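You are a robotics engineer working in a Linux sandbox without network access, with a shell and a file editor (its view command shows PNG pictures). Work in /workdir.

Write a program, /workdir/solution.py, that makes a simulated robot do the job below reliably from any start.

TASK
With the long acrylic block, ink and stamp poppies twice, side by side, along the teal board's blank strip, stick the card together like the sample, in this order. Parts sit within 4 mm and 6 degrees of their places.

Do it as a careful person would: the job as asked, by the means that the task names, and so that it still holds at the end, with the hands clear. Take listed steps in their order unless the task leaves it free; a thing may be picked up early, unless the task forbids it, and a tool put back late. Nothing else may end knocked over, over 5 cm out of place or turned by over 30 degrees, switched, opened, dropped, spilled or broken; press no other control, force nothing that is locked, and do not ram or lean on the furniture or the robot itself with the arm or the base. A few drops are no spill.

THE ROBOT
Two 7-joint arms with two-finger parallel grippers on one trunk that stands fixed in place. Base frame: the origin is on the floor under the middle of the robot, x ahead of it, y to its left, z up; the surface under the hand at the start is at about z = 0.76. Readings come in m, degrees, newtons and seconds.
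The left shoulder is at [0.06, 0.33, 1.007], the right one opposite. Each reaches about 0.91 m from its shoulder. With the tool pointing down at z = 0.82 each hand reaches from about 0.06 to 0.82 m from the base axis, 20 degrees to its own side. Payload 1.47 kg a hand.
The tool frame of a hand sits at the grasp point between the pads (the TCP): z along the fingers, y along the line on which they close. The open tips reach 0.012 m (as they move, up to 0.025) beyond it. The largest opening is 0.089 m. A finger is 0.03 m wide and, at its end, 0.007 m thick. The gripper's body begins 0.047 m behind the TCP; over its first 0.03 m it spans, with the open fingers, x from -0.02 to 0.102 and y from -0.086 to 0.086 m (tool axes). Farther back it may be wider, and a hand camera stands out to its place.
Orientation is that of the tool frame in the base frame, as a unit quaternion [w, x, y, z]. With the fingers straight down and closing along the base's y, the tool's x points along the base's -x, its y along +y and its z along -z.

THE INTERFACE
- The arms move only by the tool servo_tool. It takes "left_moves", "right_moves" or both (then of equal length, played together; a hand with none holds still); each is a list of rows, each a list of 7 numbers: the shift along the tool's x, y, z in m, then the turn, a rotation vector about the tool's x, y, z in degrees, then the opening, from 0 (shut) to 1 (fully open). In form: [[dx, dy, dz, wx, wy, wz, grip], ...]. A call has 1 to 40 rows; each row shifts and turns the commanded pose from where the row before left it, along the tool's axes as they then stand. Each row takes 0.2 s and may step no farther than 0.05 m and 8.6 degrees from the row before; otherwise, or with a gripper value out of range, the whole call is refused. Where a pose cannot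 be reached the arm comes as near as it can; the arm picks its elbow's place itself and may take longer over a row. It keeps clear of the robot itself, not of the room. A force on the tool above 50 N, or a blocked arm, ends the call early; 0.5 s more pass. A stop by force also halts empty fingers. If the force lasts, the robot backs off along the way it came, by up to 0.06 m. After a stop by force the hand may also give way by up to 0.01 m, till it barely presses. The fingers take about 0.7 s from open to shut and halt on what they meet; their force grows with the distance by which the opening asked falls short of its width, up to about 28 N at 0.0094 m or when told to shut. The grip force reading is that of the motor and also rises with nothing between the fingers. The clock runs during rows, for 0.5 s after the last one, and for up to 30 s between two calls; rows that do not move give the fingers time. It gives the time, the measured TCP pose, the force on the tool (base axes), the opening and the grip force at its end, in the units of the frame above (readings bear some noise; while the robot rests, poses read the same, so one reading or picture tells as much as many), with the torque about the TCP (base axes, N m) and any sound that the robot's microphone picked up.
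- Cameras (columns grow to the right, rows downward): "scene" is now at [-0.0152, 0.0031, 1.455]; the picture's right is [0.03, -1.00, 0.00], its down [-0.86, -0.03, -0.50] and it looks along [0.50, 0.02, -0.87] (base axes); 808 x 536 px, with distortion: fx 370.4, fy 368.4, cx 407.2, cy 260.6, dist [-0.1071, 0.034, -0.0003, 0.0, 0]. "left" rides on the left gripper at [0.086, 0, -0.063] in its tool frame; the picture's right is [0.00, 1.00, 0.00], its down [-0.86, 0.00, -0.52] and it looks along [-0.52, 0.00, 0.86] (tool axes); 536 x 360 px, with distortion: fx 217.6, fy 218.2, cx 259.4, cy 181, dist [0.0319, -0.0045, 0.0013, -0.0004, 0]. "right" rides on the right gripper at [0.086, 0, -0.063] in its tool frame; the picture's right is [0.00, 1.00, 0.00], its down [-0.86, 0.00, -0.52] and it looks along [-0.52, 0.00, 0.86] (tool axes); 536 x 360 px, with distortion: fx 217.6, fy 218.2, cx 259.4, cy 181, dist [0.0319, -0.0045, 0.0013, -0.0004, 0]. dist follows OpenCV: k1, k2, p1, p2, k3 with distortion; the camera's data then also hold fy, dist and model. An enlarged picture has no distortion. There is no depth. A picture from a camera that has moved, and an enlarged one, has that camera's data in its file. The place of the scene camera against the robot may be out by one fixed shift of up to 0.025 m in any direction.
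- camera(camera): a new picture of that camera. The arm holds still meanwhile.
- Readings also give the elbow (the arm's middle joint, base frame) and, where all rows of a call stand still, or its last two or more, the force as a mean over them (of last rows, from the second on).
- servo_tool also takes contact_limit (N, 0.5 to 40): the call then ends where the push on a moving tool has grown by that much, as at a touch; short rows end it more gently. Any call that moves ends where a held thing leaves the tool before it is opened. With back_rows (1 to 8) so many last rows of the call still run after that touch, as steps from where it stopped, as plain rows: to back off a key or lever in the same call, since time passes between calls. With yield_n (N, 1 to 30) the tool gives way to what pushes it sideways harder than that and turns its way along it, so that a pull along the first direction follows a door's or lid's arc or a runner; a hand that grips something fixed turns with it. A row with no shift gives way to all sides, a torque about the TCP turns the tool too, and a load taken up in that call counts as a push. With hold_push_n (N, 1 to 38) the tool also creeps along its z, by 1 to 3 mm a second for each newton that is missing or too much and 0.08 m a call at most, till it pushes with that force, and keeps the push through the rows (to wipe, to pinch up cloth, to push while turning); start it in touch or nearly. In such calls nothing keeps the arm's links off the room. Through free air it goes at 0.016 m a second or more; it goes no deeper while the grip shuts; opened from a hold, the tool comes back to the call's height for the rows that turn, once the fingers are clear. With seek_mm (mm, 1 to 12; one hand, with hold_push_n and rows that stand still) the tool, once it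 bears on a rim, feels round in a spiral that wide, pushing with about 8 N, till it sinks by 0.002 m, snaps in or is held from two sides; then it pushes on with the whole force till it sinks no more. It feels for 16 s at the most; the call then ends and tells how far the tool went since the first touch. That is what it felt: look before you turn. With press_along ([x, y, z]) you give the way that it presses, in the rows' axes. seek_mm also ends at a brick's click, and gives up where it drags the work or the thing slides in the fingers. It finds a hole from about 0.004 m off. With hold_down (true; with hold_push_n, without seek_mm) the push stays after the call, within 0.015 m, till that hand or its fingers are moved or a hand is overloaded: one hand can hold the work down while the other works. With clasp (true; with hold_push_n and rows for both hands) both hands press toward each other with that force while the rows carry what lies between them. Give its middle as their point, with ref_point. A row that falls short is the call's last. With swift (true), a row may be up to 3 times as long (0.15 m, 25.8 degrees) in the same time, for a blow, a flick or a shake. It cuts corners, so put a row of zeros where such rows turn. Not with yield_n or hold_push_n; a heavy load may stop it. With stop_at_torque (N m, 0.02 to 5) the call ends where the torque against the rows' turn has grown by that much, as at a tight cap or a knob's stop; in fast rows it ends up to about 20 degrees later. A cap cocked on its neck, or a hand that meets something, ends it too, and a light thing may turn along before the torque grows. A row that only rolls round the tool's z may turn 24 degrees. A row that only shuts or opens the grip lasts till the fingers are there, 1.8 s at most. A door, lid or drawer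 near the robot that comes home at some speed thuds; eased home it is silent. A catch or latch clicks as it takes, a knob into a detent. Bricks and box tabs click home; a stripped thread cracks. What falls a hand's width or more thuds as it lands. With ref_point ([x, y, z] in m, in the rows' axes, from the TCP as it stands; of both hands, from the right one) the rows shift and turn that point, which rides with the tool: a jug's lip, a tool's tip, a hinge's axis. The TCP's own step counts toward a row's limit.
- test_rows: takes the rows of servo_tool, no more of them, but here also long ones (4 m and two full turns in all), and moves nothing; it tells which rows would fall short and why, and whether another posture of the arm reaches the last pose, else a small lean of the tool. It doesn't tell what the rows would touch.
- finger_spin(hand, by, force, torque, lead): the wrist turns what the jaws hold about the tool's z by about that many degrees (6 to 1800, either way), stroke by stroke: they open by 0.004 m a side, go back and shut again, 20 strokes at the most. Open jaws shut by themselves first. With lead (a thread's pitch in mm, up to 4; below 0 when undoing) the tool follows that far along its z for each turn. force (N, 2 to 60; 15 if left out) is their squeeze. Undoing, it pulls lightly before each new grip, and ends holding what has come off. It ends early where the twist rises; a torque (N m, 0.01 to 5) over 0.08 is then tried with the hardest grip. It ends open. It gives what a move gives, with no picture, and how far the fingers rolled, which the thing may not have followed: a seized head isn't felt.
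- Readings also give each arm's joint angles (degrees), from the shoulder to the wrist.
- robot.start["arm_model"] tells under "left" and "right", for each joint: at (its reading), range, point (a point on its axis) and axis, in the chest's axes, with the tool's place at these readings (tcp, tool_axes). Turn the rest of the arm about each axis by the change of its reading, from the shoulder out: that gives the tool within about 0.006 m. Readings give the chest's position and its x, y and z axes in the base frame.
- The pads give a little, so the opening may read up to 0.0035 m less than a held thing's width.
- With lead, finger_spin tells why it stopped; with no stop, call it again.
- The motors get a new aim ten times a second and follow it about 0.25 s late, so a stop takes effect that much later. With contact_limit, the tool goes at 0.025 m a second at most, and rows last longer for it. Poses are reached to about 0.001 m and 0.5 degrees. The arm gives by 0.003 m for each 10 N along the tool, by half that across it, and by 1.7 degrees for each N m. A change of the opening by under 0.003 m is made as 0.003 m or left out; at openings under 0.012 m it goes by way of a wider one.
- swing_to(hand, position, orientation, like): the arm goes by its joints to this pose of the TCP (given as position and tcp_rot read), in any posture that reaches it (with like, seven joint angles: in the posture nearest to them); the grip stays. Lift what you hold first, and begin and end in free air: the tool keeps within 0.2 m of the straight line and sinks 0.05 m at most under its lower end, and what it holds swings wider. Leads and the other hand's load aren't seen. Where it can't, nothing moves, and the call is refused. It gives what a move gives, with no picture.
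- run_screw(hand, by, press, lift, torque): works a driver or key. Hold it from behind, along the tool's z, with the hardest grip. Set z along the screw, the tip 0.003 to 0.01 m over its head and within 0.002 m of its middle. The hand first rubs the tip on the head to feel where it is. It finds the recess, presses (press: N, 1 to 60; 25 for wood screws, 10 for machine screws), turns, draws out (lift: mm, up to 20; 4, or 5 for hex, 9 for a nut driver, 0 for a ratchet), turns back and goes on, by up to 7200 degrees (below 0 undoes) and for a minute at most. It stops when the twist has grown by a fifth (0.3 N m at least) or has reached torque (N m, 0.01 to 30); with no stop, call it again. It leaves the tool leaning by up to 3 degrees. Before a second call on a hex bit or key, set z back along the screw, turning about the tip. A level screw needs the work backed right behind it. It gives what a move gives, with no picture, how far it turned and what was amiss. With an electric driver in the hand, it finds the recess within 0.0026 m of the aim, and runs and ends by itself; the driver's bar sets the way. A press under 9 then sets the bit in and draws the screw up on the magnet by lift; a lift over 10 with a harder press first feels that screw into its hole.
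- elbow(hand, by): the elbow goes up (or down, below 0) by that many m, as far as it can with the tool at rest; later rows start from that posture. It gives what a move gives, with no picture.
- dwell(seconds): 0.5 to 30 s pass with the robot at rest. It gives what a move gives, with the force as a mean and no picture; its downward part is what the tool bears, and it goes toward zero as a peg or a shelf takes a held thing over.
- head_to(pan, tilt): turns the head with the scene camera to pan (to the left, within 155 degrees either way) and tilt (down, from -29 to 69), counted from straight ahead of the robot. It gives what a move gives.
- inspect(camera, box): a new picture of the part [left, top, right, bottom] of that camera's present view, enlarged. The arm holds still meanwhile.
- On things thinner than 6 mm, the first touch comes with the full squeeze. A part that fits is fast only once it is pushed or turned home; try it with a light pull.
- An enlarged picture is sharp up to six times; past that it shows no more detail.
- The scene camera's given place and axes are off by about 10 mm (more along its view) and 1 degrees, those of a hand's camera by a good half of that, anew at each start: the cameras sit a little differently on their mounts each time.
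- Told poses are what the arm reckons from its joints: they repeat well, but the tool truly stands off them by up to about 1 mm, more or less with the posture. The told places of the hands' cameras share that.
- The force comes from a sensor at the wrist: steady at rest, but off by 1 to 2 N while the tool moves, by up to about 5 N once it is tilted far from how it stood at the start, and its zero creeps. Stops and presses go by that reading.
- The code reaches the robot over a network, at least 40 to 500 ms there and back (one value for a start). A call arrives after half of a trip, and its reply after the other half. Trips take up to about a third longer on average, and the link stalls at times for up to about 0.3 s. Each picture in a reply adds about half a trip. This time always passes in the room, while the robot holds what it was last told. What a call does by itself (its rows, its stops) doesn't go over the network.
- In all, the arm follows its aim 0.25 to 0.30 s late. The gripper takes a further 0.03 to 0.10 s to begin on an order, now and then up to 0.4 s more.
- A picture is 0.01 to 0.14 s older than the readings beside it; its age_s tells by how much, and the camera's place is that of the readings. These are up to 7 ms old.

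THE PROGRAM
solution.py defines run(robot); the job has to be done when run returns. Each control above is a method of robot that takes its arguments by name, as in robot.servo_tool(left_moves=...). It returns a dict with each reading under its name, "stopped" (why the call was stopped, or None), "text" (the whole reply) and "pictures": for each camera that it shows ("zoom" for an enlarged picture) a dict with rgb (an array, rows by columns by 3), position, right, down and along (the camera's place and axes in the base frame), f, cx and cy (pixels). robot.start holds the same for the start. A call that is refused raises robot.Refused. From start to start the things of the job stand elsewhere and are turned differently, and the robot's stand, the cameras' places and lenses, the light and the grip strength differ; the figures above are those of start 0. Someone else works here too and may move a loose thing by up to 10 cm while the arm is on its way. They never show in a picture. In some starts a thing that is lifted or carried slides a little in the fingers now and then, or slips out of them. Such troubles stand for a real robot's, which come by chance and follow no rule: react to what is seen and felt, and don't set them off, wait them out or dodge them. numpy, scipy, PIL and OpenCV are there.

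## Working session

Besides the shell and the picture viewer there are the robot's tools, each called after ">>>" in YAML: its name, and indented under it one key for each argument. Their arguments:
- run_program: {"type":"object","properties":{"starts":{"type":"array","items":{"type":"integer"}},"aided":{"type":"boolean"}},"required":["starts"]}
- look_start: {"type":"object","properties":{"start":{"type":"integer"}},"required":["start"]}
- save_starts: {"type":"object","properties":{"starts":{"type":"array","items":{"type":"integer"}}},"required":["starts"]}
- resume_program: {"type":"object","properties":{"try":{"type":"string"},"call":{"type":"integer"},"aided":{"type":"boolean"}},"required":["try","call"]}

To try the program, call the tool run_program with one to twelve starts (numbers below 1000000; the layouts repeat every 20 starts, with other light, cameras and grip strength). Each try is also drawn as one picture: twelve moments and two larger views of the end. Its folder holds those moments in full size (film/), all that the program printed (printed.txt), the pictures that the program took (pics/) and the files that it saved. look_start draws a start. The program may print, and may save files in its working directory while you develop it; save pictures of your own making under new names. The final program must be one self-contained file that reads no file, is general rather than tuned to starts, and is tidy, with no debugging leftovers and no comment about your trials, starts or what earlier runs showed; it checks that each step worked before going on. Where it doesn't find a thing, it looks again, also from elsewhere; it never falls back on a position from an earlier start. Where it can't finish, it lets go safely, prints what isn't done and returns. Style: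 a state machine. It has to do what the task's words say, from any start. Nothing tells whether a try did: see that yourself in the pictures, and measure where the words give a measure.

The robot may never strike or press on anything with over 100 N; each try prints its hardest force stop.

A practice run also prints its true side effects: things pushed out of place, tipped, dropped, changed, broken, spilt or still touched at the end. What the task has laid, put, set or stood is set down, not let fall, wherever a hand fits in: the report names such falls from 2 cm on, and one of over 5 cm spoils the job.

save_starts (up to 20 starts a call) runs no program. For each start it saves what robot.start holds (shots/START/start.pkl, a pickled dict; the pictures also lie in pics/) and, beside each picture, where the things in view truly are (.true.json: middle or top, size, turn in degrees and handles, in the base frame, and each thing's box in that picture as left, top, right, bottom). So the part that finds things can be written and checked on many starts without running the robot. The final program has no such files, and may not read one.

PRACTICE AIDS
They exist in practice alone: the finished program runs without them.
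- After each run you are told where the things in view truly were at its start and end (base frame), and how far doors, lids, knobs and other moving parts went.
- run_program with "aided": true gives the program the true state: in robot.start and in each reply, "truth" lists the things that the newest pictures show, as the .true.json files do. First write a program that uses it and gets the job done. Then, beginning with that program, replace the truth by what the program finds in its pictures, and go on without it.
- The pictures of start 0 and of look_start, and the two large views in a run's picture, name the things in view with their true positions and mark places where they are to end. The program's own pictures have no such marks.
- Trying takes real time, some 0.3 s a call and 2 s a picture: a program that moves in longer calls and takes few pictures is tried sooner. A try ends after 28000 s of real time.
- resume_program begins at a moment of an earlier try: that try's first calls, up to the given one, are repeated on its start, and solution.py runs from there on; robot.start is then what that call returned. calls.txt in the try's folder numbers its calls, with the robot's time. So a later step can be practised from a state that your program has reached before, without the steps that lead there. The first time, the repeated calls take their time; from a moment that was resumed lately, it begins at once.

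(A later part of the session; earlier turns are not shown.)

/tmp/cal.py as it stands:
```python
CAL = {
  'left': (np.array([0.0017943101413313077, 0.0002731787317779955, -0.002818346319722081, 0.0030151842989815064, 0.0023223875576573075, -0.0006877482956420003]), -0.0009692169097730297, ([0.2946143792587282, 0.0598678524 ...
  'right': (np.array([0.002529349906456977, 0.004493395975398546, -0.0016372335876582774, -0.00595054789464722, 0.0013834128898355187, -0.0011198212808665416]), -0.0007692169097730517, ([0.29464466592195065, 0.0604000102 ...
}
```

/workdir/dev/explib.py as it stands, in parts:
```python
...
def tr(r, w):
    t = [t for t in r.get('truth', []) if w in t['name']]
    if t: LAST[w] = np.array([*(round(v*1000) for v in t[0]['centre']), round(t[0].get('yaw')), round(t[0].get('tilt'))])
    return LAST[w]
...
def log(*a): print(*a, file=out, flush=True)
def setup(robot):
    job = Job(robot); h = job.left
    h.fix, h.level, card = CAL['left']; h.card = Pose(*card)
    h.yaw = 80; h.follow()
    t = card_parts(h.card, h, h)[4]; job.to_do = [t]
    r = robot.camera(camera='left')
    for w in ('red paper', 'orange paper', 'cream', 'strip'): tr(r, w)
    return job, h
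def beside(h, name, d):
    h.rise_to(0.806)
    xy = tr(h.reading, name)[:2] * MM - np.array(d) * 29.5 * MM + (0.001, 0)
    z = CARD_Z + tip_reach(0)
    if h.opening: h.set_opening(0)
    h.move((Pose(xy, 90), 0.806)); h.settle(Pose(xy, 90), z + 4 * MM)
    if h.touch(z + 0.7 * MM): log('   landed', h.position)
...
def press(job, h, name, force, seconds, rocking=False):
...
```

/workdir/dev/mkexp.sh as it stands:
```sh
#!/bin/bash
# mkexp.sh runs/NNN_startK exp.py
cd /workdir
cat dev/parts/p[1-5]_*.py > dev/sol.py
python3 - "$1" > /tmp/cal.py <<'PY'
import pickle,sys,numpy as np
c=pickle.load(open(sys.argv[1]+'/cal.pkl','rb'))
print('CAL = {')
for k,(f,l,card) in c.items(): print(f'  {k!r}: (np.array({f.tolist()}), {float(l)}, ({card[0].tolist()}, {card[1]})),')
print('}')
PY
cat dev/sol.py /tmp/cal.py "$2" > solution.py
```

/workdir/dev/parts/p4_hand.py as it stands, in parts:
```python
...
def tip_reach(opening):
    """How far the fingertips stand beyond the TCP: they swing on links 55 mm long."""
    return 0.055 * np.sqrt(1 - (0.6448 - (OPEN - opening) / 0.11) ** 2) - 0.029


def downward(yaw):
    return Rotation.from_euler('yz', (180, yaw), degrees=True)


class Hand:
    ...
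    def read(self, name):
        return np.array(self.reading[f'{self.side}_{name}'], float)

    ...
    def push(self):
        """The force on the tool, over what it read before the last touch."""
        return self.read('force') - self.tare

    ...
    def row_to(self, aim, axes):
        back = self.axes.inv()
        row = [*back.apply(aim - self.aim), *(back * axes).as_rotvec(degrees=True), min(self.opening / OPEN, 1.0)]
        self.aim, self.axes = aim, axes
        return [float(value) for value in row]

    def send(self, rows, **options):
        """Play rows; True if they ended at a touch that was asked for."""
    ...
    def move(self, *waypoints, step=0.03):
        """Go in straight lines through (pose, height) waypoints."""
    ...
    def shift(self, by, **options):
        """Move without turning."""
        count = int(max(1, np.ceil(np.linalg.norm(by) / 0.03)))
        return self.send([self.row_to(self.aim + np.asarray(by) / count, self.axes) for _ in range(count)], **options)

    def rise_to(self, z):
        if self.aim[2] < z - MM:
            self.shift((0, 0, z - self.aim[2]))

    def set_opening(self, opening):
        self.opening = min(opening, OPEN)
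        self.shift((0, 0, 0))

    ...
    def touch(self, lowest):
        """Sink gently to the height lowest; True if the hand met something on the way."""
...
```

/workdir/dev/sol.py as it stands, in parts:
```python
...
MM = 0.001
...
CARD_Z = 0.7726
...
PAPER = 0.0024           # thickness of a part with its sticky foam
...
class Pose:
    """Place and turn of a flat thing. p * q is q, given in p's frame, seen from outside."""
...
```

```bash
cd /workdir; d=$(ls -d runs/* | tail -1); grep -E "LAID|^NUDGE|^BRUSH|CLING|SETBACK|BOND|FINAL|easel|STOP|sweep|wiped" $d/log.txt | cut -c1-150
```

```text
      true sample card easel: (404, 60, 831, -90, 0)
   LAID lower border pressed False err (0.1,0.6,0.5) gap -0.1
BRUSH lower border call 27 t 436.6 cpu 3
   sweep [-8.0, -0.1, 0.0] stop False at [-13.6, 47.8] z 776.1 F [0.0, 0.2, -0.1]
   sweep [-8.0, -0.1, 0.0] stop False at [-12.1, -47.6] z 775.8 F [-0.1, 0.1, 0.1]
   LAID lower border pressed False err (0.1,0.3,0.5) gap -0.1
   wiped F [0.1, 1.7, 2.8]
   wiped F [0.4, 1.3, 2.3]
   LAID lower border pressed True err (0.1,0.6,0.4) gap -0.2
   LAID upper border pressed False err (4.6,2.7,3.0) gap 2.7
NUDGE upper border call 107 t 553.8 cpu 8
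      true sample card easel: (412, 58, 831, -86, 0)
      true sample card easel: (414, 57, 831, -85, 0)
   sweep [-8.5, -0.1, 0.0] stop False at [61.4, -44.8] z 773.8 F [0.1, -0.1, 0.8]
   LAID upper border pressed False err (1.5,2.2,3.0) gap -0.5
BRUSH upper border call 118 t 569.6 cpu 8
   sweep [8.0, 0.4, 0.0] stop False at [37.7, 49.3] z 776.2 F [0.2, 0.0, 0.2]
   sweep [8.0, 0.4, 0.0] stop False at [43.2, -46.8] z 776.0 F [-0.1, 0.0, -0.1]
   LAID upper border pressed False err (1.4,2.0,2.9) gap -0.5
NUDGE upper border call 137 t 595.8 cpu 9
   sweep [-5.2, -0.0, 0.0] stop False at [62.7, -46.2] z 773.0 F [0.7, 0.0, 0.5]
   LAID upper border pressed False err (1.4,2.2,2.9) gap -0.5
NUDGE upper border call 148 t 611.5 cpu 10
   sweep [-5.2, -0.0, 0.0] stop False at [62.2, -46.3] z 773.4 F [0.2, -0.2, 1.8]
   LAID upper border pressed False err (1.6,2.2,2.7) gap -0.1
NUDGE upper border call 157 t 624.6 cpu 11
   sweep [0.0, -5.2, 0.0] stop True at [47.4, 86.1] z 774.2 F [-0.6, -0.6, 2.5]
   LAID upper border pressed False err (1.8,3.8,2.9) gap 0.0
NUDGE upper border call 168 t 641.2 cpu 12
   sweep [0.1, -6.8, 0.0] stop False at [48.1, 85.3] z 773.4 F [-0.8, 0.2, 0.5]
   LAID upper border pressed False err (1.9,0.4,2.6) gap 0.2
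NUDGE upper border call 179 t 657.9 cpu 13
   sweep [-5.4, -0.0, 0.0] stop False at [62.4, -47.6] z 773.3 F [0.2, -0.3, 0.0]
   LAID upper border pressed False err (1.3,0.1,2.6) gap -0.3
   wiped F [0.6, 1.6, 2.5]
   wiped F [-0.2, 1.5, 2.5]
   LAID upper border pressed True err (1.3,0.5,2.7) gap -0.3
   LAID orange poppy pressed False err (2.5,1.1,-0.8) gap -0.1
BRUSH orange poppy call 246 t 759.8 cpu 16
   sweep [-8.0, 0.1, 0.0] stop False at [-22.3, -50.9] z 776.0 F [-0.2, -0.1, 0.3]
   LAID orange poppy pressed False err (2.2,1.2,-1.3) gap 0.3
   wiped F [-0.1, 0.9, 2.3]
   CLING
   wiped F [-0.3, 2.0, 4.5]
   LAID orange poppy pressed False err (2.8,-1.0,-1.1) gap -0.4
   wiped F [-0.1, 0.0, -0.2]
   LAID orange poppy pressed True err (2.2,-0.8,-0.8) gap 0.3
      true sample card easel: (415, 57, 831, -85, 0)
   LAID red poppy pressed False err (-1.7,3.5,-0.8) gap 3.9
NUDGE red poppy call 328 t 892.2 cpu 19
   sweep [0.0, -6.5, 0.0] stop False at [-41.0, 6.2] z 772.9 F [0.1, -0.1, -0.1]
   LAID red poppy pressed False err (-1.5,0.4,0.1) gap 3.7
   wiped F [-0.6, 2.8, 5.5]
   LAID red poppy pressed True err (-1.4,0.4,-0.7) gap 3.6
   LAID banner pressed False err (-1.9,3.8,-2.8) gap 4.5
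NUDGE banner call 384 t 983.9 cpu 22
   sweep [0.0, -6.8, 0.0] stop False at [-42.6, 79.2] z 773.3 F [0.3, 0.4, -0.1]
   LAID banner pressed False err (-1.9,1.3,-2.2) gap 4.9
   wiped F [-0.1, 2.0, 3.5]
   LAID banner pressed True err (-1.9,1.4,-2.3) gap 4.9
      true sample card easel: (414, 57, 831, -84, 0)
   LAID orange poppy's centre pressed False err (6.6,0.4,-0.3) gap 2.4
NUDGE orange poppy's centre call 438 t 1058.3 cpu 24
   sweep [-8.5, -0.1, 0.0] stop False at [-24.7, -52.1] z 775.4 F [-0.2, -0.1, 0.1]
   LAID orange poppy's centre pressed False err (3.5,-0.0,-0.1) gap 5.5
NUDGE orange poppy's centre call 449 t 1072.0 cpu 24
   sweep [-5.5, -0.0, 0.0] stop False at [-24.9, -52.4] z 775.8 F [-0.1, 0.0, 0.1]
   LAID orange poppy's centre pressed False err (3.3,0.4,-0.3) gap 5.7
NUDGE orange poppy's centre call 460 t 1086.2 cpu 24
   sweep [-5.2, -0.0, 0.0] stop False at [-24.6, -51.2] z 775.0 F [0.3, 0.2, 0.1]
   LAID orange poppy's centre pressed False err (3.3,0.2,-0.2) gap 5.7
NUDGE orange poppy's centre call 471 t 1100.0 cpu 24
   sweep [-5.3, -0.0, 0.0] stop False at [-25.2, -52.5] z 775.8 F [0.1, -0.3, 0.1]
   LAID orange poppy's centre pressed False err (3.1,-0.1,-0.2) gap 5.9
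NUDGE orange poppy's centre call 479 t 1110.0 cpu 25
   sweep [-5.0, -0.0, 0.0] stop False at [-25.0, -52.5] z 775.8 F [0.2, -0.4, -0.2]
   LAID orange poppy's centre pressed False err (3.2,0.1,-0.2) gap 5.8
NUDGE orange poppy's centre call 488 t 1121.5 cpu 25
   sweep [-5.1, -0.0, 0.0] stop False at [-25.1, -52.0] z 776.0 F [0.4, -0.1, 0.0]
   LAID orange poppy's centre pressed False err (2.9,0.3,-0.2) gap 6.1
   wiped F [0.0, 1.3, 3.4]
   LAID orange poppy's centre pressed False err (3.3,-1.3,-0.3) gap 5.8
   wiped F [0.2, -1.7, 2.7]
   LAID orange poppy's centre pressed True err (3.1,-1.4,-0.2) gap 5.9
   LAID red poppy's centre pressed False err (-1.9,-6.6,-0.6) gap 7.1
NUDGE red poppy's centre call 561 t 1217.9 cpu 27
   LAID red poppy's centre pressed False err (-1.8,-6.8,-0.4) gap 6.9
NUDGE red poppy's centre call 570 t 1230.4 cpu 27
   LAID red poppy's centre pressed False err (-1.8,-6.4,-0.3) gap 7.3
NUDGE red poppy's centre call 579 t 1243.3 cpu 28
   LAID red poppy's centre pressed False err (-1.7,-6.6,-0.4) gap 7.1
NUDGE red poppy's centre call 588 t 1255.9 cpu 28
   LAID red poppy's centre pressed False err (-1.7,-6.7,-0.4) gap 7.0
NUDGE red poppy's centre call 597 t 1268.7 cpu 28
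   LAID red poppy's centre pressed False err (-1.8,-6.8,-0.4) gap 6.9
NUDGE red poppy's centre call 606 t 1281.1 cpu 28
   LAID red poppy's centre pressed False err (-1.8,-6.5,-0.4) gap 7.2
   wiped F [-0.2, -1.4, 2.4]
   LAID red poppy's centre pressed True err (-1.8,-7.0,-0.5) gap 6.8
BOND orange poppy's centre [0.3, 0.2, 0.3, 0.3, 0.3, 0.8, 0.9, 1.1, 2.2, 1.8, 2.9, 3.3] [(('black poppy ', 258, 7), ('black poppy ', 261, 7)), (('oran
BOND red poppy's centre [-0.1, -0.1, -0.2, -0.0, -0.1, 0.1, -0.0, 0.1, 0.1, 0.1, -0.1, 0.1] [(('black poppy ', 253, 33), ('black poppy ', 256, 34)), (
BOND banner [-0.0, -0.0, -0.1, -0.1, 0.3, -0.1, 1.3, 1.6, 2.0, 2.0, 2.0, 1.9] [(('black poppy ', 261, 7), ('black poppy ', 259, 7)), (('cream card b',
BOND orange poppy [0.1, -0.0, -0.1, 0.1, -0.1, 0.5, 0.2, 1.4, 2.5, 2.6, 2.6, 2.5] []
BOND red poppy [-0.2, -0.2, -0.1, -0.0, -0.0, -0.0, -0.3, -0.2, -0.2, -0.2, -0.2, 0.5] [(('black poppy ', 256, 34), ('black poppy ', 257, 34)), (('red
FINAL card [0.294, 0.06, 0.772] -90.0 | blastr 1,0,1,z2 | redbor 1,0,1,z2 | redbor 2,0,3,z2 | greban -2,1,-2,z2 | redpop 3,0,2,z2 | orapop 3,-1,-2,z2 
```

```bash
cd /workdir; d=runs/053_start12; grep -E "BOND" $d/log.txt | sed 's/black poppy /cen/g' | cut -c1-420; grep -E "BOND" runs/052_start12/log.txt | sed 's/black poppy /cen/g' | cut -c1-420; n=$(grep -n "^PRESS red poppy call" $d/log.txt | head -1 | cut -d: -f1); sed -n "$n,\$p" $d/log.txt | grep -E "true (red paper|cream)|^PRESS|^NUDGE red|press |touch True|BOND" | cut -c1-130 | head -50
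```

```text
BOND orange poppy's centre [0.3, 0.2, 0.3, 0.3, 0.3, 0.8, 0.9, 1.1, 2.2, 1.8, 2.9, 3.3] [(('cen', 258, 7), ('cen', 261, 7)), (('orange paper', 257, 7), ('orange paper', 259, 7)), (('red paper po', 253, 39), ('red paper po', 254, 39))]
BOND red poppy's centre [-0.1, -0.1, -0.2, -0.0, -0.1, 0.1, -0.0, 0.1, 0.1, 0.1, -0.1, 0.1] [(('cen', 253, 33), ('cen', 256, 34)), (('red paper po', 254, 39), ('red paper po', 256, 40))]
BOND banner [-0.0, -0.0, -0.1, -0.1, 0.3, -0.1, 1.3, 1.6, 2.0, 2.0, 2.0, 1.9] [(('cen', 261, 7), ('cen', 259, 7)), (('cream card b', 295, 60), ('cream card b', 294, 60)), (('green banner', 253, 93), ('green banner', 252, 93)), (('orange paper', 259, 7), ('orange paper', 257, 7)), (('red paper po', 256, 40), ('red paper po', 256, 39))]
BOND orange poppy [0.1, -0.0, -0.1, 0.1, -0.1, 0.5, 0.2, 1.4, 2.5, 2.6, 2.6, 2.5] []
BOND red poppy [-0.2, -0.2, -0.1, -0.0, -0.0, -0.0, -0.3, -0.2, -0.2, -0.2, -0.2, 0.5] [(('cen', 256, 34), ('cen', 257, 34)), (('red paper po', 256, 39), ('red paper po', 257, 39))]
BOND orange poppy's centre [-0.1, 0.6, 2.5, 2.5, 4.3] [(('cen', 257, 10), ('cen', 241, 10)), (('cen', 310, 114), ('cen', 257, 10)), (('green banner', 252, 95), ('green banner', 253, 95)), (('orange paper', 257, 10), ('orange paper', 258, 10))]
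BOND red poppy's centre [-0.1, 0.1, -0.0, -0.0, -0.0, -0.0, 0.1, 0.1, -0.0, 0.1, 0.2, -0.0] [(('cen', 241, 10), ('cen', 257, 10)), (('cen', 257, 10), ('cen', 289, 133)), (('green banner', 253, 95), ('green banner', 252, 94)), (('orange paper', 258, 10), ('orange paper', 257, 10))]
BOND banner [-0.0, -0.0, -0.1, 0.2, 0.1, 0.2, 0.2, 0.3, 0.7, 3.0, 3.1, 5.4] [(('cen', 257, 10), ('cen', 237, 94)), (('cen', 289, 133), ('cen', 257, 10)), (('green banner', 252, 94), ('green banner', 253, 95)), (('orange paper', 257, 10), ('orange paper', 258, 10))]
BOND orange poppy [-0.8, -0.0, 0.3, -0.0, -0.0, 1.3, 2.6, 2.5, 4.8] [(('cen', 237, 94), ('cen', 237, 10)), (('green banner', 253, 95), ('green banner', 252, 94))]
BOND red poppy [0.2, 0.2, 0.2, -0.0, 0.1, 0.1, 0.3, 0.2, 0.3, 0.1, 0.1, 1.5] [(('cen', 237, 10), ('cen', 235, 38)), (('green banner', 252, 94), ('green banner', 253, 94))]
PRESS red poppy call 339 t 911.8 cpu 20
   touch True at [254.1, 38.7, 800.3] tip 775.0 low 797.3 F [0.0, 0.0, 0.9]
   press 3 [0.1,0.4,-0.2][-1.7,1.9,9.0] [0.1,0.4,-0.1][-0.2,-0.2,3.8]
      true red paper poppy: (254, 39, 774, -90, 0)
PRESS banner call 395 t 999.4 cpu 22
   touch True at [253.7, 92.9, 800.6] tip 775.3 low 797.3 F [-0.1, 0.0, 0.6]
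   press 3 [0.1,-0.1,-0.2][-2.1,2.4,8.4] [0.1,-0.1,-0.1][-0.8,0.7,3.3]
      true cream card base: (296, 60, 772, -90, 0)
      true cream card base: (295, 60, 772, -90, 0)
      true red paper poppy: (253, 39, 774, -90, 0)
PRESS orange poppy's centre call 497 t 1132.9 cpu 25
   touch True at [257.8, 8.0, 805.1] tip 779.8 low 802.3 F [0.2, -0.1, 0.8]
   press 5 [0.1,-0.1,-0.2][-1.8,1.4,9.4] [0.1,-0.2,-0.1][-0.3,0.4,3.2]
PRESS orange poppy's centre call 516 t 1157.1 cpu 26
   touch True at [257.9, 5.6, 805.2] tip 779.9 low 802.3 F [0.1, 0.2, 0.9]
   press 5 [0.1,-0.4,-0.3][-2.3,1.8,8.9] [0.2,-0.4,-0.1][-0.6,1.2,2.7]
NUDGE red poppy's centre call 561 t 1217.9 cpu 27
   touch True at [253.2, 9.1, 805.2] tip 779.9 low 801.1 F [0.1, 0.0, 0.8]
NUDGE red poppy's centre call 570 t 1230.4 cpu 27
   touch True at [253.3, 8.0, 805.0] tip 779.7 low 801.1 F [-0.2, 0.0, 1.0]
      true cream card base: (294, 60, 772, -90, 0)
NUDGE red poppy's centre call 579 t 1243.3 cpu 28
   touch True at [253.4, 8.0, 805.1] tip 779.8 low 801.1 F [-0.5, 0.2, 1.0]
NUDGE red poppy's centre call 588 t 1255.9 cpu 28
   touch True at [253.6, 7.8, 805.2] tip 779.9 low 801.1 F [-0.2, 0.4, 0.8]
NUDGE red poppy's centre call 597 t 1268.7 cpu 28
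   touch True at [254.1, 8.8, 805.2] tip 779.9 low 801.1 F [0.0, -0.2, 0.8]
NUDGE red poppy's centre call 606 t 1281.1 cpu 28
   touch True at [253.4, 8.4, 805.1] tip 779.8 low 801.1 F [0.1, 0.2, 1.1]
PRESS red poppy's centre call 613 t 1291.5 cpu 28
   touch True at [252.9, 32.6, 805.1] tip 779.8 low 802.3 F [0.0, 0.4, 0.6]
      true red paper poppy: (253, 39, 774, -90, 1)
   press 4 [0.2,-0.3,-0.3][-2.2,1.5,9.2] [0.2,-0.3,-0.1][-0.5,0.9,3.0]
BOND orange poppy's centre [0.3, 0.2, 0.3, 0.3, 0.3, 0.8, 0.9, 1.1, 2.2, 1.8, 2.9, 3.3] [(('black poppy ', 258, 7), ('black poppy 
      true red paper poppy: (255, 39, 774, -89, 0)
      true red paper poppy: (255, 40, 774, -89, 0)
      true red paper poppy: (256, 40, 774, -88, 0)
BOND red poppy's centre [-0.1, -0.1, -0.2, -0.0, -0.1, 0.1, -0.0, 0.1, 0.1, 0.1, -0.1, 0.1] [(('black poppy ', 253, 33), ('black p
      true red paper poppy: (257, 40, 774, -88, 0)
      true red paper poppy: (256, 39, 774, -88, 0)
BOND banner [-0.0, -0.0, -0.1, -0.1, 0.3, -0.1, 1.3, 1.6, 2.0, 2.0, 2.0, 1.9] [(('black poppy ', 261, 7), ('black poppy ', 259, 7)
BOND orange poppy [0.1, -0.0, -0.1, 0.1, -0.1, 0.5, 0.2, 1.4, 2.5, 2.6, 2.6, 2.5] []
      true red paper poppy: (257, 39, 774, -89, 0)
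      true red paper poppy: (258, 39, 774, -88, 0)
      true red paper poppy: (257, 39, 774, -88, 0)
BOND red poppy [-0.2, -0.2, -0.1, -0.0, -0.0, -0.0, -0.3, -0.2, -0.2, -0.2, -0.2, 0.5] [(('black poppy ', 256, 34), ('black poppy 
```

```bash
cd /workdir; cat dev/explib.py > dev/exp14.py; cat >> dev/exp14.py <<'EOF'
def run(robot):
    job, h = setup(robot); name = 'red paper'; z = CARD_Z + PAPER + tip_reach(0); rng = np.random.default_rng(2)
    beside(h, 'orange paper', (0, 1)); h.move((Pose(h.aim[:2] + (0, 0.06), 90), h.aim[2]), step=0.003); h.shift((0, -0.003, 0)); h.shift((0, 0, 0.01))
    def test():
        p0 = tr(h.reading, name); xy = p0[:2] * MM + (0.001, 0.0295); zz = CARD_Z + tip_reach(0) + 0.9 * MM
        h.move((Pose(xy, 90), h.aim[2]), (Pose(xy, 90), zz)); h.tare = h.read('force')
        stop = h.send([h.row_to(h.aim - (0, 0.4 * MM, 0), h.axes) for _ in range(12)], contact_limit=1.5); f = h.push[1]
        h.send([h.row_to(h.aim + (0, 2 * MM, 0), h.axes), h.row_to(h.aim + (0, 0, 7 * MM), h.axes)])
        return ('held' if stop else 'FREE') + f' {f:.1f} d {(tr(h.reading, name) - p0)[1]} y {p0[1]}'
    def over(off=0):
        h.move((Pose(tr(h.reading, name)[:2] * MM + (0, off * MM) + rng.uniform(-1, 1, 2) * MM, 90), z + 4 * MM))
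    def slow(force):
        h.move((Pose(h.aim[:2], 90), z + 1 * MM)); h.tare = h.read('force'); F = []
        while len(F) < 25 and (not F or F[-1] < force - 0.3):
            h.shift((0, 0, -0.3 * MM)); F.append(round(float(h.push[2]), 1))
        return F[-3:]
    def wipe(side): h.move((Pose(h.aim[:2] + (0, 3 * side * MM), 90), h.aim[2]), step=1.1 * MM); return np.round(h.push[1:], 1).tolist()
    def up():
        h.shift((0, 0, z + 4 * MM - h.aim[2])); s = ''
        while tr(h.reading, name)[2] > 775:
            s += ' CLING'; slow(2); wipe(1); h.shift((0, 0, z + 4 * MM - h.aim[2]))
        return s
    for force in (0.8, 1.5, 2.2, 3, 4, 5, 6, 8):
        over(); F = slow(force); robot.dwell(seconds=1); c = up(); r = test(); log('slow', F, c, r)
        if 'held' in r: break
    log(h.reading['stopped'])
    for label, force, off, n in (('9+wipe', 9, 0, 12), ('16+wipe', 16, 0, 6), ('9 off', 9, 19, 6), ('4+wipe', 4, 0, 8)):
        for k in range(n):
            over(off); h.touch(z - 3 * MM); stop = h.reading['stopped']; h.press(force, 1.0, 0.6 * MM); w = wipe((1, -1)[k % 2]); c = up()
            log(label, w, c, test(), stop if k == 0 else '')
EOF
dev/mkexp.sh runs/040_start12 dev/exp14.py
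```

```text
(no output)
```

>>> resume_program:
  try: "044_start12"
  call: 488
  aided: true

```text
start 12: the program ran to its end; ended at 1447 s after 437 calls; force stops 0; side effects: none; picture: runs/054_start12/film.png
truly, at the start (base frame, m): long acrylic block middle [0.533, -0.257, 0.772], turned 44.0 degrees; blank strip middle [0.287, -0.112, 0.78], turned -90.0 degrees; red dotted border middle [0.365, -0.112, 0.78], turned -90.0 degrees; red dotted border middle [0.407, -0.112, 0.78], turned -90.0 degrees; green banner middle [0.403, 0.22, 0.78], turned -90.0 degrees; red paper poppy middle [0.343, 0.258, 0.78], turned -90.0 degrees; orange paper poppy middle [0.343, 0.186, 0.78], turned -90.0 degrees; black poppy centre middle [0.279, 0.258, 0.781], turned -90.0 degrees; black poppy centre middle [0.279, 0.186, 0.781], turned -90.0 degrees; sample card easel middle [0.404, 0.06, 0.831], turned -90.0 degrees; teal layout board middle [0.335, 0.06, 0.769], turned -90.0 degrees; cream card base middle [0.295, 0.06, 0.772], turned -90.0 degrees; black ink pad middle [0.332, -0.272, 0.769], turned -8.0 degrees; dragonfly cling stamp middle [0.645, 0.255, 0.767], turned -79.0 degrees; grid paper middle [0.634, 0.104, 0.763], its own corners [[0.495, 0.321, 0.763], [0.494, -0.111, 0.763], [0.773, -0.112, 0.763], [0.774, 0.32, 0.763]], 100% lying open; poppy field cling stamp middle [0.533, -0.257, 0.762], turned -136.0 degrees
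truly, at the end (base frame, m): long acrylic block middle [0.533, -0.257, 0.772], turned 44.0 degrees; blank strip middle [0.31, 0.06, 0.774], turned -89.0 degrees; red dotted border middle [0.274, 0.06, 0.774], turned -90.0 degrees; red dotted border middle [0.346, 0.06, 0.774], turned -89.0 degrees; red paper poppy middle [0.256, 0.092, 0.774], turned -101.0 degrees; orange paper poppy middle [0.25, 0.065, 0.774], turned -88.0 degrees; black poppy centre middle [0.279, 0.258, 0.781], turned -90.0 degrees; black poppy centre middle [0.279, 0.186, 0.781], turned -90.0 degrees; cream card base middle [0.295, 0.06, 0.772], turned -90.0 degrees; teal layout board middle [0.335, 0.06, 0.769], turned -90.0 degrees; sample card easel middle [0.411, 0.078, 0.831], turned -79.0 degrees; stamp cleaner spray trigger middle [0.498, -0.62, 0.94], turned to -0.0 degrees (shut 0.0, open 20.0); stamp cleaner spray middle [0.525, -0.635, 0.872], turned -30.0 degrees; stamp scrub pad middle [0.545, -0.5, 0.767], turned -93.0 degrees; grid paper middle [0.634, 0.104, 0.763], its own corners [[0.495, 0.321, 0.763], [0.494, -0.111, 0.763], [0.773, -0.112, 0.763], [0.774, 0.32, 0.763]], 100% lying open; black ink pad middle [0.332, -0.269, 0.769], turned -6.0 degrees
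truly, parts that move: plate of the stamping platform turns from 0 (shut) to 108 (open) degrees: -0.2 at the start, -0.2 to -0.2 on the way, -0.2 at the end; stamp cleaner spray trigger turns from 0 (shut) to 20 (open) degrees: -0 at the start, -0 to -0 on the way, -0 at the end
```

```bash
cd /workdir; cat $(ls -d runs/* | tail -1)/exp.txt
```

```text
slow [-0.1, -0.2, 1.8]  held 0.8 d 0 y 90
None
9+wipe [-1.6, 2.6]  held 0.3 d 0 y 90 stopped in row 1 (left hand): the force on the tool changed by as much as was asked; the commanded pose now lies on the row's line, as far along as the tool got
9+wipe [2.4, 4.3]  held 0.9 d 0 y 90 
9+wipe [-1.3, 2.7]  held 0.5 d 0 y 90 
9+wipe [1.8, 2.8]  held 1.2 d 0 y 90 
9+wipe [-0.9, 2.7]  held 0.8 d 0 y 90 
9+wipe [2.1, 3.4]  held 0.6 d 0 y 90 
9+wipe [-1.6, 2.5]  held 0.6 d 0 y 90 
9+wipe [2.3, 3.2]  held 0.9 d 0 y 90 
9+wipe [-1.7, 2.3]  held 0.8 d 0 y 90 
9+wipe [0.2, 0.4]  held 0.4 d 0 y 90 
9+wipe [-2.3, 3.0]  held 0.4 d 0 y 90 
9+wipe [1.5, 2.9]  held 0.8 d -1 y 90 
16+wipe [-1.7, 2.4]  CLING held 0.3 d 0 y 93 stopped in row 1 (left hand): the force on the tool changed by as much as was asked; the commanded pose now lies on the row's line, as far along as the tool got
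16+wipe [2.1, 3.4]  held 0.9 d 0 y 93 
16+wipe [-1.8, 2.4]  held 0.8 d -1 y 93 
16+wipe [0.5, 2.2]  held 0.8 d -1 y 93 
16+wipe [-1.6, 2.8]  held 0.5 d -1 y 93 
16+wipe [1.6, 3.2]  held 0.5 d -1 y 93 
9 off [-1.5, 2.1]  held 0.7 d -1 y 93 stopped in row 1 (left hand): the force on the tool changed by as much as was asked; the commanded pose now lies on the row's line, as far along as the tool got
9 off [2.4, 3.3]  held 0.2 d 0 y 92 
9 off [-1.5, 2.4]  held 0.8 d -1 y 93 
9 off [0.9, 2.5]  held 0.5 d -1 y 93 
9 off [-1.5, 2.6]  held 0.6 d -1 y 93 
9 off [1.7, 2.9]  held 0.1 d 0 y 92 
4+wipe [-0.4, 1.8]  held 0.8 d -1 y 95 stopped in row 1 (left hand): the force on the tool changed by as much as was asked; the commanded pose now lies on the row's line, as far along as the tool got
4+wipe [3.4, 4.0]  held 0.8 d 0 y 94 
4+wipe [-1.1, 2.5]  held 0.8 d -1 y 95 
4+wipe [1.7, 2.7]  held 0.5 d 0 y 94 
4+wipe [-1.7, 2.6]  held 0.7 d -1 y 95 
4+wipe [2.0, 3.2]  held 0.8 d 0 y 94 
4+wipe [-1.6, 2.1]  FREE 0.2 d -3 y 96 
4+wipe [2.1, 3.7]  held 0.3 d 0 y 92 
```

```bash
cd /workdir; cat dev/explib.py > dev/exp15.py; cat >> dev/exp15.py <<'EOF'
def run(robot):
    job, h = setup(robot); rng = np.random.default_rng(3); top = CARD_Z + PAPER; h.set_opening(0); T = tip_reach(0)
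    def goto(p, ax, n=None, **k):
        rv = (h.axes.inv() * ax).as_rotvec(); a0, p0 = h.axes, h.aim
        n = n or int(max(1, np.ceil(np.degrees(np.linalg.norm(rv)) / 6), np.ceil(np.linalg.norm(p - p0) / 0.03)))
        return h.send([h.row_to(p0 + (p - p0) * i / n, a0 * Rotation.from_rotvec(rv * i / n)) for i in range(1, n + 1)], **k)
    for label, lean, edge, fast in (('flat slow', (0, 0), (0, 0), 0), ('y15 slow', (0, 15), (-15, 0), 0), ('y15 fast', (0, 15), (-15, 0), 1), ('x10 fast', (10, 0), (0, 7.5), 1), ('flat fast', (0, 0), (0, 0), 1)):
        ax = downward(90) * Rotation.from_euler('xy', lean, degrees=True); e = np.array([edge[0] * MM, edge[1] * MM, T])
        if ax.apply(e * (1, -1, 1))[2] < ax.apply(e)[2]: e = e * (1, -1, 1)
        h.rise_to(0.815); F, clings = [], []
        for k in range(28):
            name = ('red paper', 'orange paper')[k % 2]
            p = np.r_[tr(h.reading, name)[:2] * MM + rng.uniform(-1, 1, 2) * MM, top] - ax.apply(e)
            goto(p + (0, 0, 4 * MM), ax)
            if fast: h.touch(p[2] - 3 * MM); goto(h.aim - (0, 0, 1.2 * MM), ax, 2)
            else:
                h.tare = h.read('force'); h.send([h.row_to(p + (0, 0, d * MM), ax) for d in (2, 1, *np.arange(0.7, -1.3, -0.2))])
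            F.append(round(float(h.push[2]), 1)); low = h.aim
            goto(p + (0, 0, 4 * MM), ax); s = tr(h.reading, name)
            for j in range(4):
                if s[2] <= 775: break
                clings.append((k, j, s.tolist())); goto(low + (0, 0, 0.4 * MM), ax, 3); goto(h.aim + (0, (-1) ** j * 3 * MM, 0), ax, 3); goto(h.aim + (0, 0, 4.6 * MM), ax); s = tr(h.reading, name)
        log(label, 'F', F[:8], 'clings', clings, 'end', tr(h.reading, 'red paper'), tr(h.reading, 'orange paper'), tr(h.reading, 'cream'))
EOF
dev/mkexp.sh runs/040_start12 dev/exp15.py
```

```text
(no output)
```

>>> resume_program:
  try: "044_start12"
  call: 488
  aided: true

```text
start 12: the program crashed; ended at 1130 s after 178 calls; force stops 0; side effects: none; picture: runs/055_start12/film.png
truly, at the start (base frame, m): long acrylic block middle [0.533, -0.257, 0.772], turned 44.0 degrees; blank strip middle [0.287, -0.112, 0.78], turned -90.0 degrees; red dotted border middle [0.365, -0.112, 0.78], turned -90.0 degrees; red dotted border middle [0.407, -0.112, 0.78], turned -90.0 degrees; green banner middle [0.403, 0.22, 0.78], turned -90.0 degrees; red paper poppy middle [0.343, 0.258, 0.78], turned -90.0 degrees; orange paper poppy middle [0.343, 0.186, 0.78], turned -90.0 degrees; black poppy centre middle [0.279, 0.258, 0.781], turned -90.0 degrees; black poppy centre middle [0.279, 0.186, 0.781], turned -90.0 degrees; sample card easel middle [0.404, 0.06, 0.831], turned -90.0 degrees; teal layout board middle [0.335, 0.06, 0.769], turned -90.0 degrees; cream card base middle [0.295, 0.06, 0.772], turned -90.0 degrees; black ink pad middle [0.332, -0.272, 0.769], turned -8.0 degrees; dragonfly cling stamp middle [0.645, 0.255, 0.767], turned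 -79.0 degrees; grid paper middle [0.634, 0.104, 0.763], its own corners [[0.495, 0.321, 0.763], [0.494, -0.111, 0.763], [0.773, -0.112, 0.763], [0.774, 0.32, 0.763]], 100% lying open; poppy field cling stamp middle [0.533, -0.257, 0.762], turned -136.0 degrees
truly, at the end (base frame, m): long acrylic block middle [0.533, -0.257, 0.772], turned 44.0 degrees; blank strip middle [0.311, 0.064, 0.774], turned -89.0 degrees; red dotted border middle [0.275, 0.064, 0.774], turned -90.0 degrees; red dotted border middle [0.347, 0.065, 0.774], turned -89.0 degrees; red paper poppy middle [0.256, 0.107, 0.774], turned -90.0 degrees; orange paper poppy middle [0.257, -0.015, 0.774], turned -93.0 degrees; black poppy centre middle [0.281, 0.262, 0.781], turned -90.0 degrees; black poppy centre middle [0.28, 0.19, 0.781], turned -90.0 degrees; cream card base middle [0.296, 0.064, 0.772], turned -90.0 degrees; teal layout board middle [0.335, 0.064, 0.769], turned -90.0 degrees; sample card easel middle [0.412, 0.082, 0.831], turned -79.0 degrees; stamp cleaner spray trigger middle [0.498, -0.62, 0.94], turned to -0.0 degrees (shut 0.0, open 20.0); black ink pad middle [0.332, -0.269, 0.769], turned -6.0 degrees; stamp cleaner spray middle [0.525, -0.635, 0.872], turned -30.0 degrees; stamp scrub pad middle [0.545, -0.5, 0.767], turned -93.0 degrees; poppy field cling stamp middle [0.534, -0.257, 0.762], turned -136.0 degrees
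truly, parts that move: stamp cleaner spray trigger turns from 0 (shut) to 20 (open) degrees: -0 at the start, -0 to -0 on the way, -0 at the end
Traceback (most recent call last):
  File "solution.py", line 1380, in run
    h.rise_to(0.815); F, clings = [], []
    ~~~~~~~~~^^^^^^^
  File "solution.py", line 602, in rise_to
    self.shift((0, 0, z - self.aim[2]))
    ~~~~~~~~~~^^^^^^^^^^^^^^^^^^^^^^^^^
  File "solution.py", line 598, in shift
    return self.send([self.row_to(self.aim + np.asarray(by) / count, self.axes) for _ in range(count)], **options)
           ~~~~~~~~~^^^^^^^^^^^^^^^^^^^^^^^^^^^^^^^^^^^^^^^^^^^^^^^^^^^^^^^^^^^^^^^^^^^^^^^^^^^^^^^^^^^^^^^^^^^^^^
  File "solution.py", line 580, in send
    raise Setback(stopped or f'the {self.side} arm fell short')
<run_path>.Setback: the left arm fell short
```

```bash
cd /workdir; cat $(ls -d runs/* | tail -1)/exp.txt
```

```text
flat slow F [2.3, 3.0, 2.5, 2.4, 2.2, 3.1, 3.0, 2.9] clings [(11, 0, [256, 9, 776, -91, 1]), (27, 0, [256, 9, 777, -91, 1])] end [254  42 774 -78   0] [256   9 774 -91   0] [295  60 772 -90   0]
y15 slow F [5.0, 4.8, 4.6, 4.2, 4.7, 7.0, 8.4, 5.9] clings [] end [256 107 774 -90   0] [257 -14 774 -93   1] [296  64 772 -90   0]
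```

```bash
cd /workdir/dev; wc -l parts/*.py; cat build.sh; cat parts/p1_geometry.py parts/p3_things.py
```

```text
  114 parts/p1_geometry.py
  248 parts/p2_vision.py
  137 parts/p3_things.py
  174 parts/p4_hand.py
  650 parts/p5_job.py
 1323 total
#!/bin/bash
cd /workdir/dev
cat parts/p[1-5]_*.py > sol.py
if [ "$1" = final ]; then cp sol.py ../solution.py; else cat sol.py wrap.py > ../solution.py; fi
python3 -c "import sol" && wc -l sol.py
"""Stamp two poppy prints on the blank strip, then stick the card together like the sample.

Flat things are described in their own frame: axis a points to the top of the finished
card, axis b to its left. Sizes in the drawings are in mm, everything else is in m,
degrees and N. The job itself is the state machine `Job` at the end of the file.
"""
from contextlib import suppress
from dataclasses import dataclass, field
from enum import Enum, auto

import cv2
import numpy as np
from scipy.optimize import least_squares
from scipy.spatial.transform import Rotation

MM = 0.001

# Heights in the base frame. Each hand ties its own readings to them by touching the card.
TABLE_Z = 0.760
LABEL_Z = 0.764          # back of the stamp, seen through the block
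BOARD_Z = 0.771
CARD_Z = 0.7726
FELT_Z = 0.778
STAND_Z = 0.7788         # top of the little stands that hold the parts ready
EASEL_Z = 0.892
TRAVEL_Z = 0.94          # an empty hand clears the easel here
PAPER = 0.0024           # thickness of a part with its sticky foam


# ---------------------------------------------------------------- plane geometry

def rot2(degrees):
    c, s = np.cos(np.radians(degrees)), np.sin(np.radians(degrees))
    return np.array([[c, -s], [s, c]])


def wrap(degrees, period=360.0):
    return (degrees + period / 2) % period - period / 2


def lift(xy, z):
    xy = np.asarray(xy, float)
    return np.concatenate([xy, np.broadcast_to(z, xy.shape[:-1])[..., None]], axis=-1)


def prism(outline, low, high):
    return np.vstack([lift(outline, low), lift(outline, high)])


def rectangle(a, b, centre=(0, 0)):
    return (np.array([[-a, -b], [a, -b], [a, b], [-a, b]]) / 2 + centre) * MM


def circle(radius, centre=(0, 0), degrees=np.arange(0, 360, 10)):
    turn = np.radians(degrees)
    return (radius * np.stack([np.cos(turn), np.sin(turn)], axis=1) + centre) * MM


def depth_in(outline, xy):
    """How far a point lies inside an outline; negative outside."""
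    return cv2.pointPolygonTest(np.float32(outline / MM), tuple(float(v) for v in xy / MM), True) * MM


def edge_points(outline, spacing):
    """Points along an anticlockwise outline, with their outward normals."""
    points, normals = [], []
    for p, q in zip(outline, np.roll(outline, -1, axis=0)):
        length = np.linalg.norm(q - p)
        if length > 0:
            count = max(1, int(length / spacing))
            points += [p + (q - p) * (i + 0.5) / count for i in range(count)]
            normals += [np.array([q[1] - p[1], p[0] - q[0]]) / length] * count
    return np.array(points), np.array(normals)


def clearance(outline, others):
    """The least gap between an outline and others; negative where they overlap."""
    points = np.vstack([outline, edge_points(outline, 2 * MM)[0]])
    return min((-depth_in(other, point) for other in others for point in points), default=1.0)


class Pose:
    """Place and turn of a flat thing. p * q is q, given in p's frame, seen from outside."""

    def __init__(self, xy=(0, 0), yaw=0.0):
        self.xy, self.yaw = np.array(xy, float), float(yaw)

    def at(self, local):
        return self.xy + np.asarray(local, float) @ rot2(self.yaw).T

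    def local(self, xy):
        return (np.asarray(xy, float) - self.xy) @ rot2(self.yaw)

    def inverse(self):
        return Pose(self.local((0, 0)), -self.yaw)

    def __mul__(self, other):
        return Pose(self.at(other.xy), self.yaw + other.yaw)

    def distance(self, other):
        return float(np.linalg.norm(self.xy - other.xy))

    def close_to(self, other, distance, degrees, period=360.0):
        return self.distance(other) <= distance and abs(wrap(self.yaw - other.yaw, period)) <= degrees

    def turned_towards(self, yaw, period):
        """The same pose of a symmetric thing, named by the turn that is nearest to yaw."""
        return Pose(self.xy, yaw + wrap(self.yaw - yaw, period))


def spot(a, b, yaw=0.0):
    return Pose((a * MM, b * MM), yaw)


# ---------------------------------------------------------------- the things of the job

CARD_OUTLINE = rectangle(108, 139.7)
BOARD_OUTLINE = rectangle(210, 510, (40, 0))         # in the card's frame, like the easel
EASEL_OUTLINE = rectangle(72, 152, (109, 0))
BLOCK_OUTLINE = rectangle(59, 148)
STRIP_OUTLINE = rectangle(57, 140)
BORDER_OUTLINE = rectangle(10, 140)
BANNER_OUTLINE = np.array([(-10, -32), (0, -27), (10, -32), (10, 32), (0, 27), (-10, 32)]) * MM
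POPPY_OUTLINE = circle(12.6, degrees=np.arange(0, 360, 36))
PETALS_OUTLINE = np.vstack([circle(6.6, rot2(turn) @ (6.7, 0), turn + np.linspace(-72, 72, 9))
                            for turn in range(0, 360, 72)])
CENTRE_OUTLINE = circle(6)
LABEL_OUTLINE = np.array([(-25, -35), (-16.5, -37.2), (1.5, -38), (17.7, -27.4), (24.7, -9.2),
                          (24.5, 11.3), (18, 26), (2.5, 38), (-25, 35.3)]) * MM
FELT_OUTLINE = rectangle(47, 75)

# The stamp's picture is a line of grass under flowers, given as (a, b, radius).
# The upper flowers are drawn differently on the stamp's label.
GRASS_OUTLINE = rectangle(2, 67, (-22.3, 0))
LOW_FLOWERS = [(-12.1, 24, 3.8), (-11.8, 7.5, 3.8), (-11.8, -6.7, 3.8), (-12, -23.5, 3.8), (-0.4, 30.3, 5.3),
               (-2.8, 15.1, 5), (1.9, 0.2, 6), (-2.7, -14.4, 5), (-0.2, -29.6, 5.3)]
PRINT_FLOWERS = LOW_FLOWERS + [(11, 21.3, 5.8), (16.6, 7.7, 6.2), (16.6, -6.7, 6.2), (11, -20.7, 6.2)]
LABEL_FLOWERS = LOW_FLOWERS + [(11.5, 14.3, 6.5), (16.5, -4, 5.5), (15.7, -17.7, 5), (10.8, -26.7, 4.5)]
PRINT_PLACES = [spot(0, 33.5), spot(0, -33.5)]       # in the strip's frame


def draw_poppies(pattern, flowers, paper, ink):
    for a, b, radius in flowers:
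        for size, value in ((radius + 0.3, ink), (radius - 0.3, paper), (0.4 * radius, ink)):
            pattern.paint(circle(size, (a, b)), value)
    pattern.paint(GRASS_OUTLINE, (paper + ink) / 2)
    return pattern


def label_pattern():
    pattern = Pattern(brightness, LABEL_OUTLINE, 3 * MM, 0.3 * MM, blur=1 * MM, least=0.45)
    pattern.weights, pattern.values = np.maximum(pattern.weights, pattern.inside), 0.3 + 0.7 * pattern.inside
    return draw_poppies(pattern, LABEL_FLOWERS, 1.0, -1.0)


def print_pattern():
    pattern = Pattern(inked, rectangle(48, 66), 3 * MM, 0.3 * MM, blur=0.8 * MM, least=0.4)
    pattern.weights, pattern.values = pattern.inside, np.zeros_like(pattern.values)
    return draw_poppies(pattern, PRINT_FLOWERS, 0.0, 1.0)


def photo_pattern(view, outline, pose, z):
    """The ink marks within an outline, just as they look in this view."""
    pattern = Pattern(inked, 0.95 * outline, 4 * MM, blur=0.7 * MM, least=0.7)
    pattern.values, clear = view.plan(inked, pose, z, pattern.half, pattern.cell)
    pattern.weights = pattern.inside * clear
    return pattern


@dataclass(eq=False)
class Thing:
    """Something flat that a hand has to find."""
    name: str
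    hand: 'Hand'
    pattern: Pattern
    outline: np.ndarray
    symmetry: int                # it looks the same again after this turn; 0 if it is round
    pose: Pose                   # where it was last seen or is expected
    base: float                  # the height that it rests at
    face: float = PAPER          # how far above its base the pattern lies
    thickness: float = PAPER
    bite: float = 8.4 * MM       # how far under its top the fingertips grip it, so that it may slide a little
    place: Pose = None           # where the sample has it, in the card's frame
    beneath: 'Thing' = None      # the part that it goes on, if not on the card itself
    press_spots: tuple = (0,)    # in mm along b
    slack: int = 0               # how far from its middle it may be gripped, in mm along b
    flats: tuple = (0,)          # the directions across which it can be gripped
    stand: Pose = None           # where it lay ready, in the card's frame
    held: Pose = None            # while in the fingers: its pose in the hand's frame ...
    hang: float = 0.0            # ... and how far its base hangs under the TCP
    pressed_at: Pose = None      # where it was pressed on, in the card's frame
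    stuck: bool = False
    brushed: bool = False
    picks: int = 0
    nudges: int = 0
    failed_grips: list = field(default_factory=list)

    @property
    def width(self):
        return np.ptp(self.outline, axis=0).min()

    @property
    def depth(self):
        """How far it or the fingertips that hold it reach under the TCP."""
        return max(self.hang, tip_reach(self.width))

    @property
    def ends(self):
        """Where along b the fingertips can push its ends sideways."""
        b = max(self.outline[:, 1].max() - 22 * MM, 0)
        return {b, -b}

    @property
    def place_z(self):
        return CARD_Z + (PAPER if self.beneath else 0)

    def find_in(self, view, near, base, reach, turn):
        """Its pose in a view, if it lies within reach and turn of near, and the quality of the match."""
        pose, quality = match(view, self.pattern, near, base + self.face, reach, min(turn, self.symmetry / 2))
        if quality < self.pattern.least:
            return None, quality
        return pose.turned_towards(near.yaw, self.symmetry or 360), quality

    def grips(self):
        """Poses of the hand, in this thing's frame, from which the fingers close across its width."""
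        return [spot(0, b, flat + side) for b in range(-self.slack, self.slack + 1, 5)
                for flat in self.flats for side in (90, -90)]


def card_parts(card, left, right):
    """The parts in the order of assembly: where they lie ready, and where the sample has them."""
    def part(name, hand, colour, outline, symmetry, stand, place, looks=None, **details):
        pattern = Pattern(colour, outline if looks is None else looks, 3 * MM, least=0.67)
        return Thing(name, hand, pattern, outline, symmetry, card * stand, STAND_Z, place=place, stand=stand, **details)

    border = dict(press_spots=(35, -35), slack=60)
    flower = dict(looks=PETALS_OUTLINE, flats=(18, 54, 90, 126, 162))
    poppies = [part('orange poppy', left, orange, POPPY_OUTLINE, 72, spot(48, 126), spot(-40, -52), **flower),
               part('red poppy', left, red, POPPY_OUTLINE, 72, spot(48, 198), spot(-40, -21), **flower)]
    return [
        part('strip', right, white, STRIP_OUTLINE, 180, spot(-8, -172), spot(13.5, 0),
             press_spots=(35, -35), slack=40),
        part('lower border', right, red, BORDER_OUTLINE, 180, spot(70, -172), spot(-20.5, 0), **border),
        part('upper border', right, red, BORDER_OUTLINE, 180, spot(112, -172), spot(47.5, 0), **border),
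        *poppies,
        part('banner', left, green, BANNER_OUTLINE, 180, spot(108, 160), spot(-40, 32), slack=25),
        *(part(f"{poppy.name}'s centre", left, black, CENTRE_OUTLINE, 0, spot(-64, 0) * poppy.stand, poppy.place,
               beneath=poppy, thickness=5 * MM, bite=6 * MM, flats=range(0, 180, 15)) for poppy in poppies),
    ]
```

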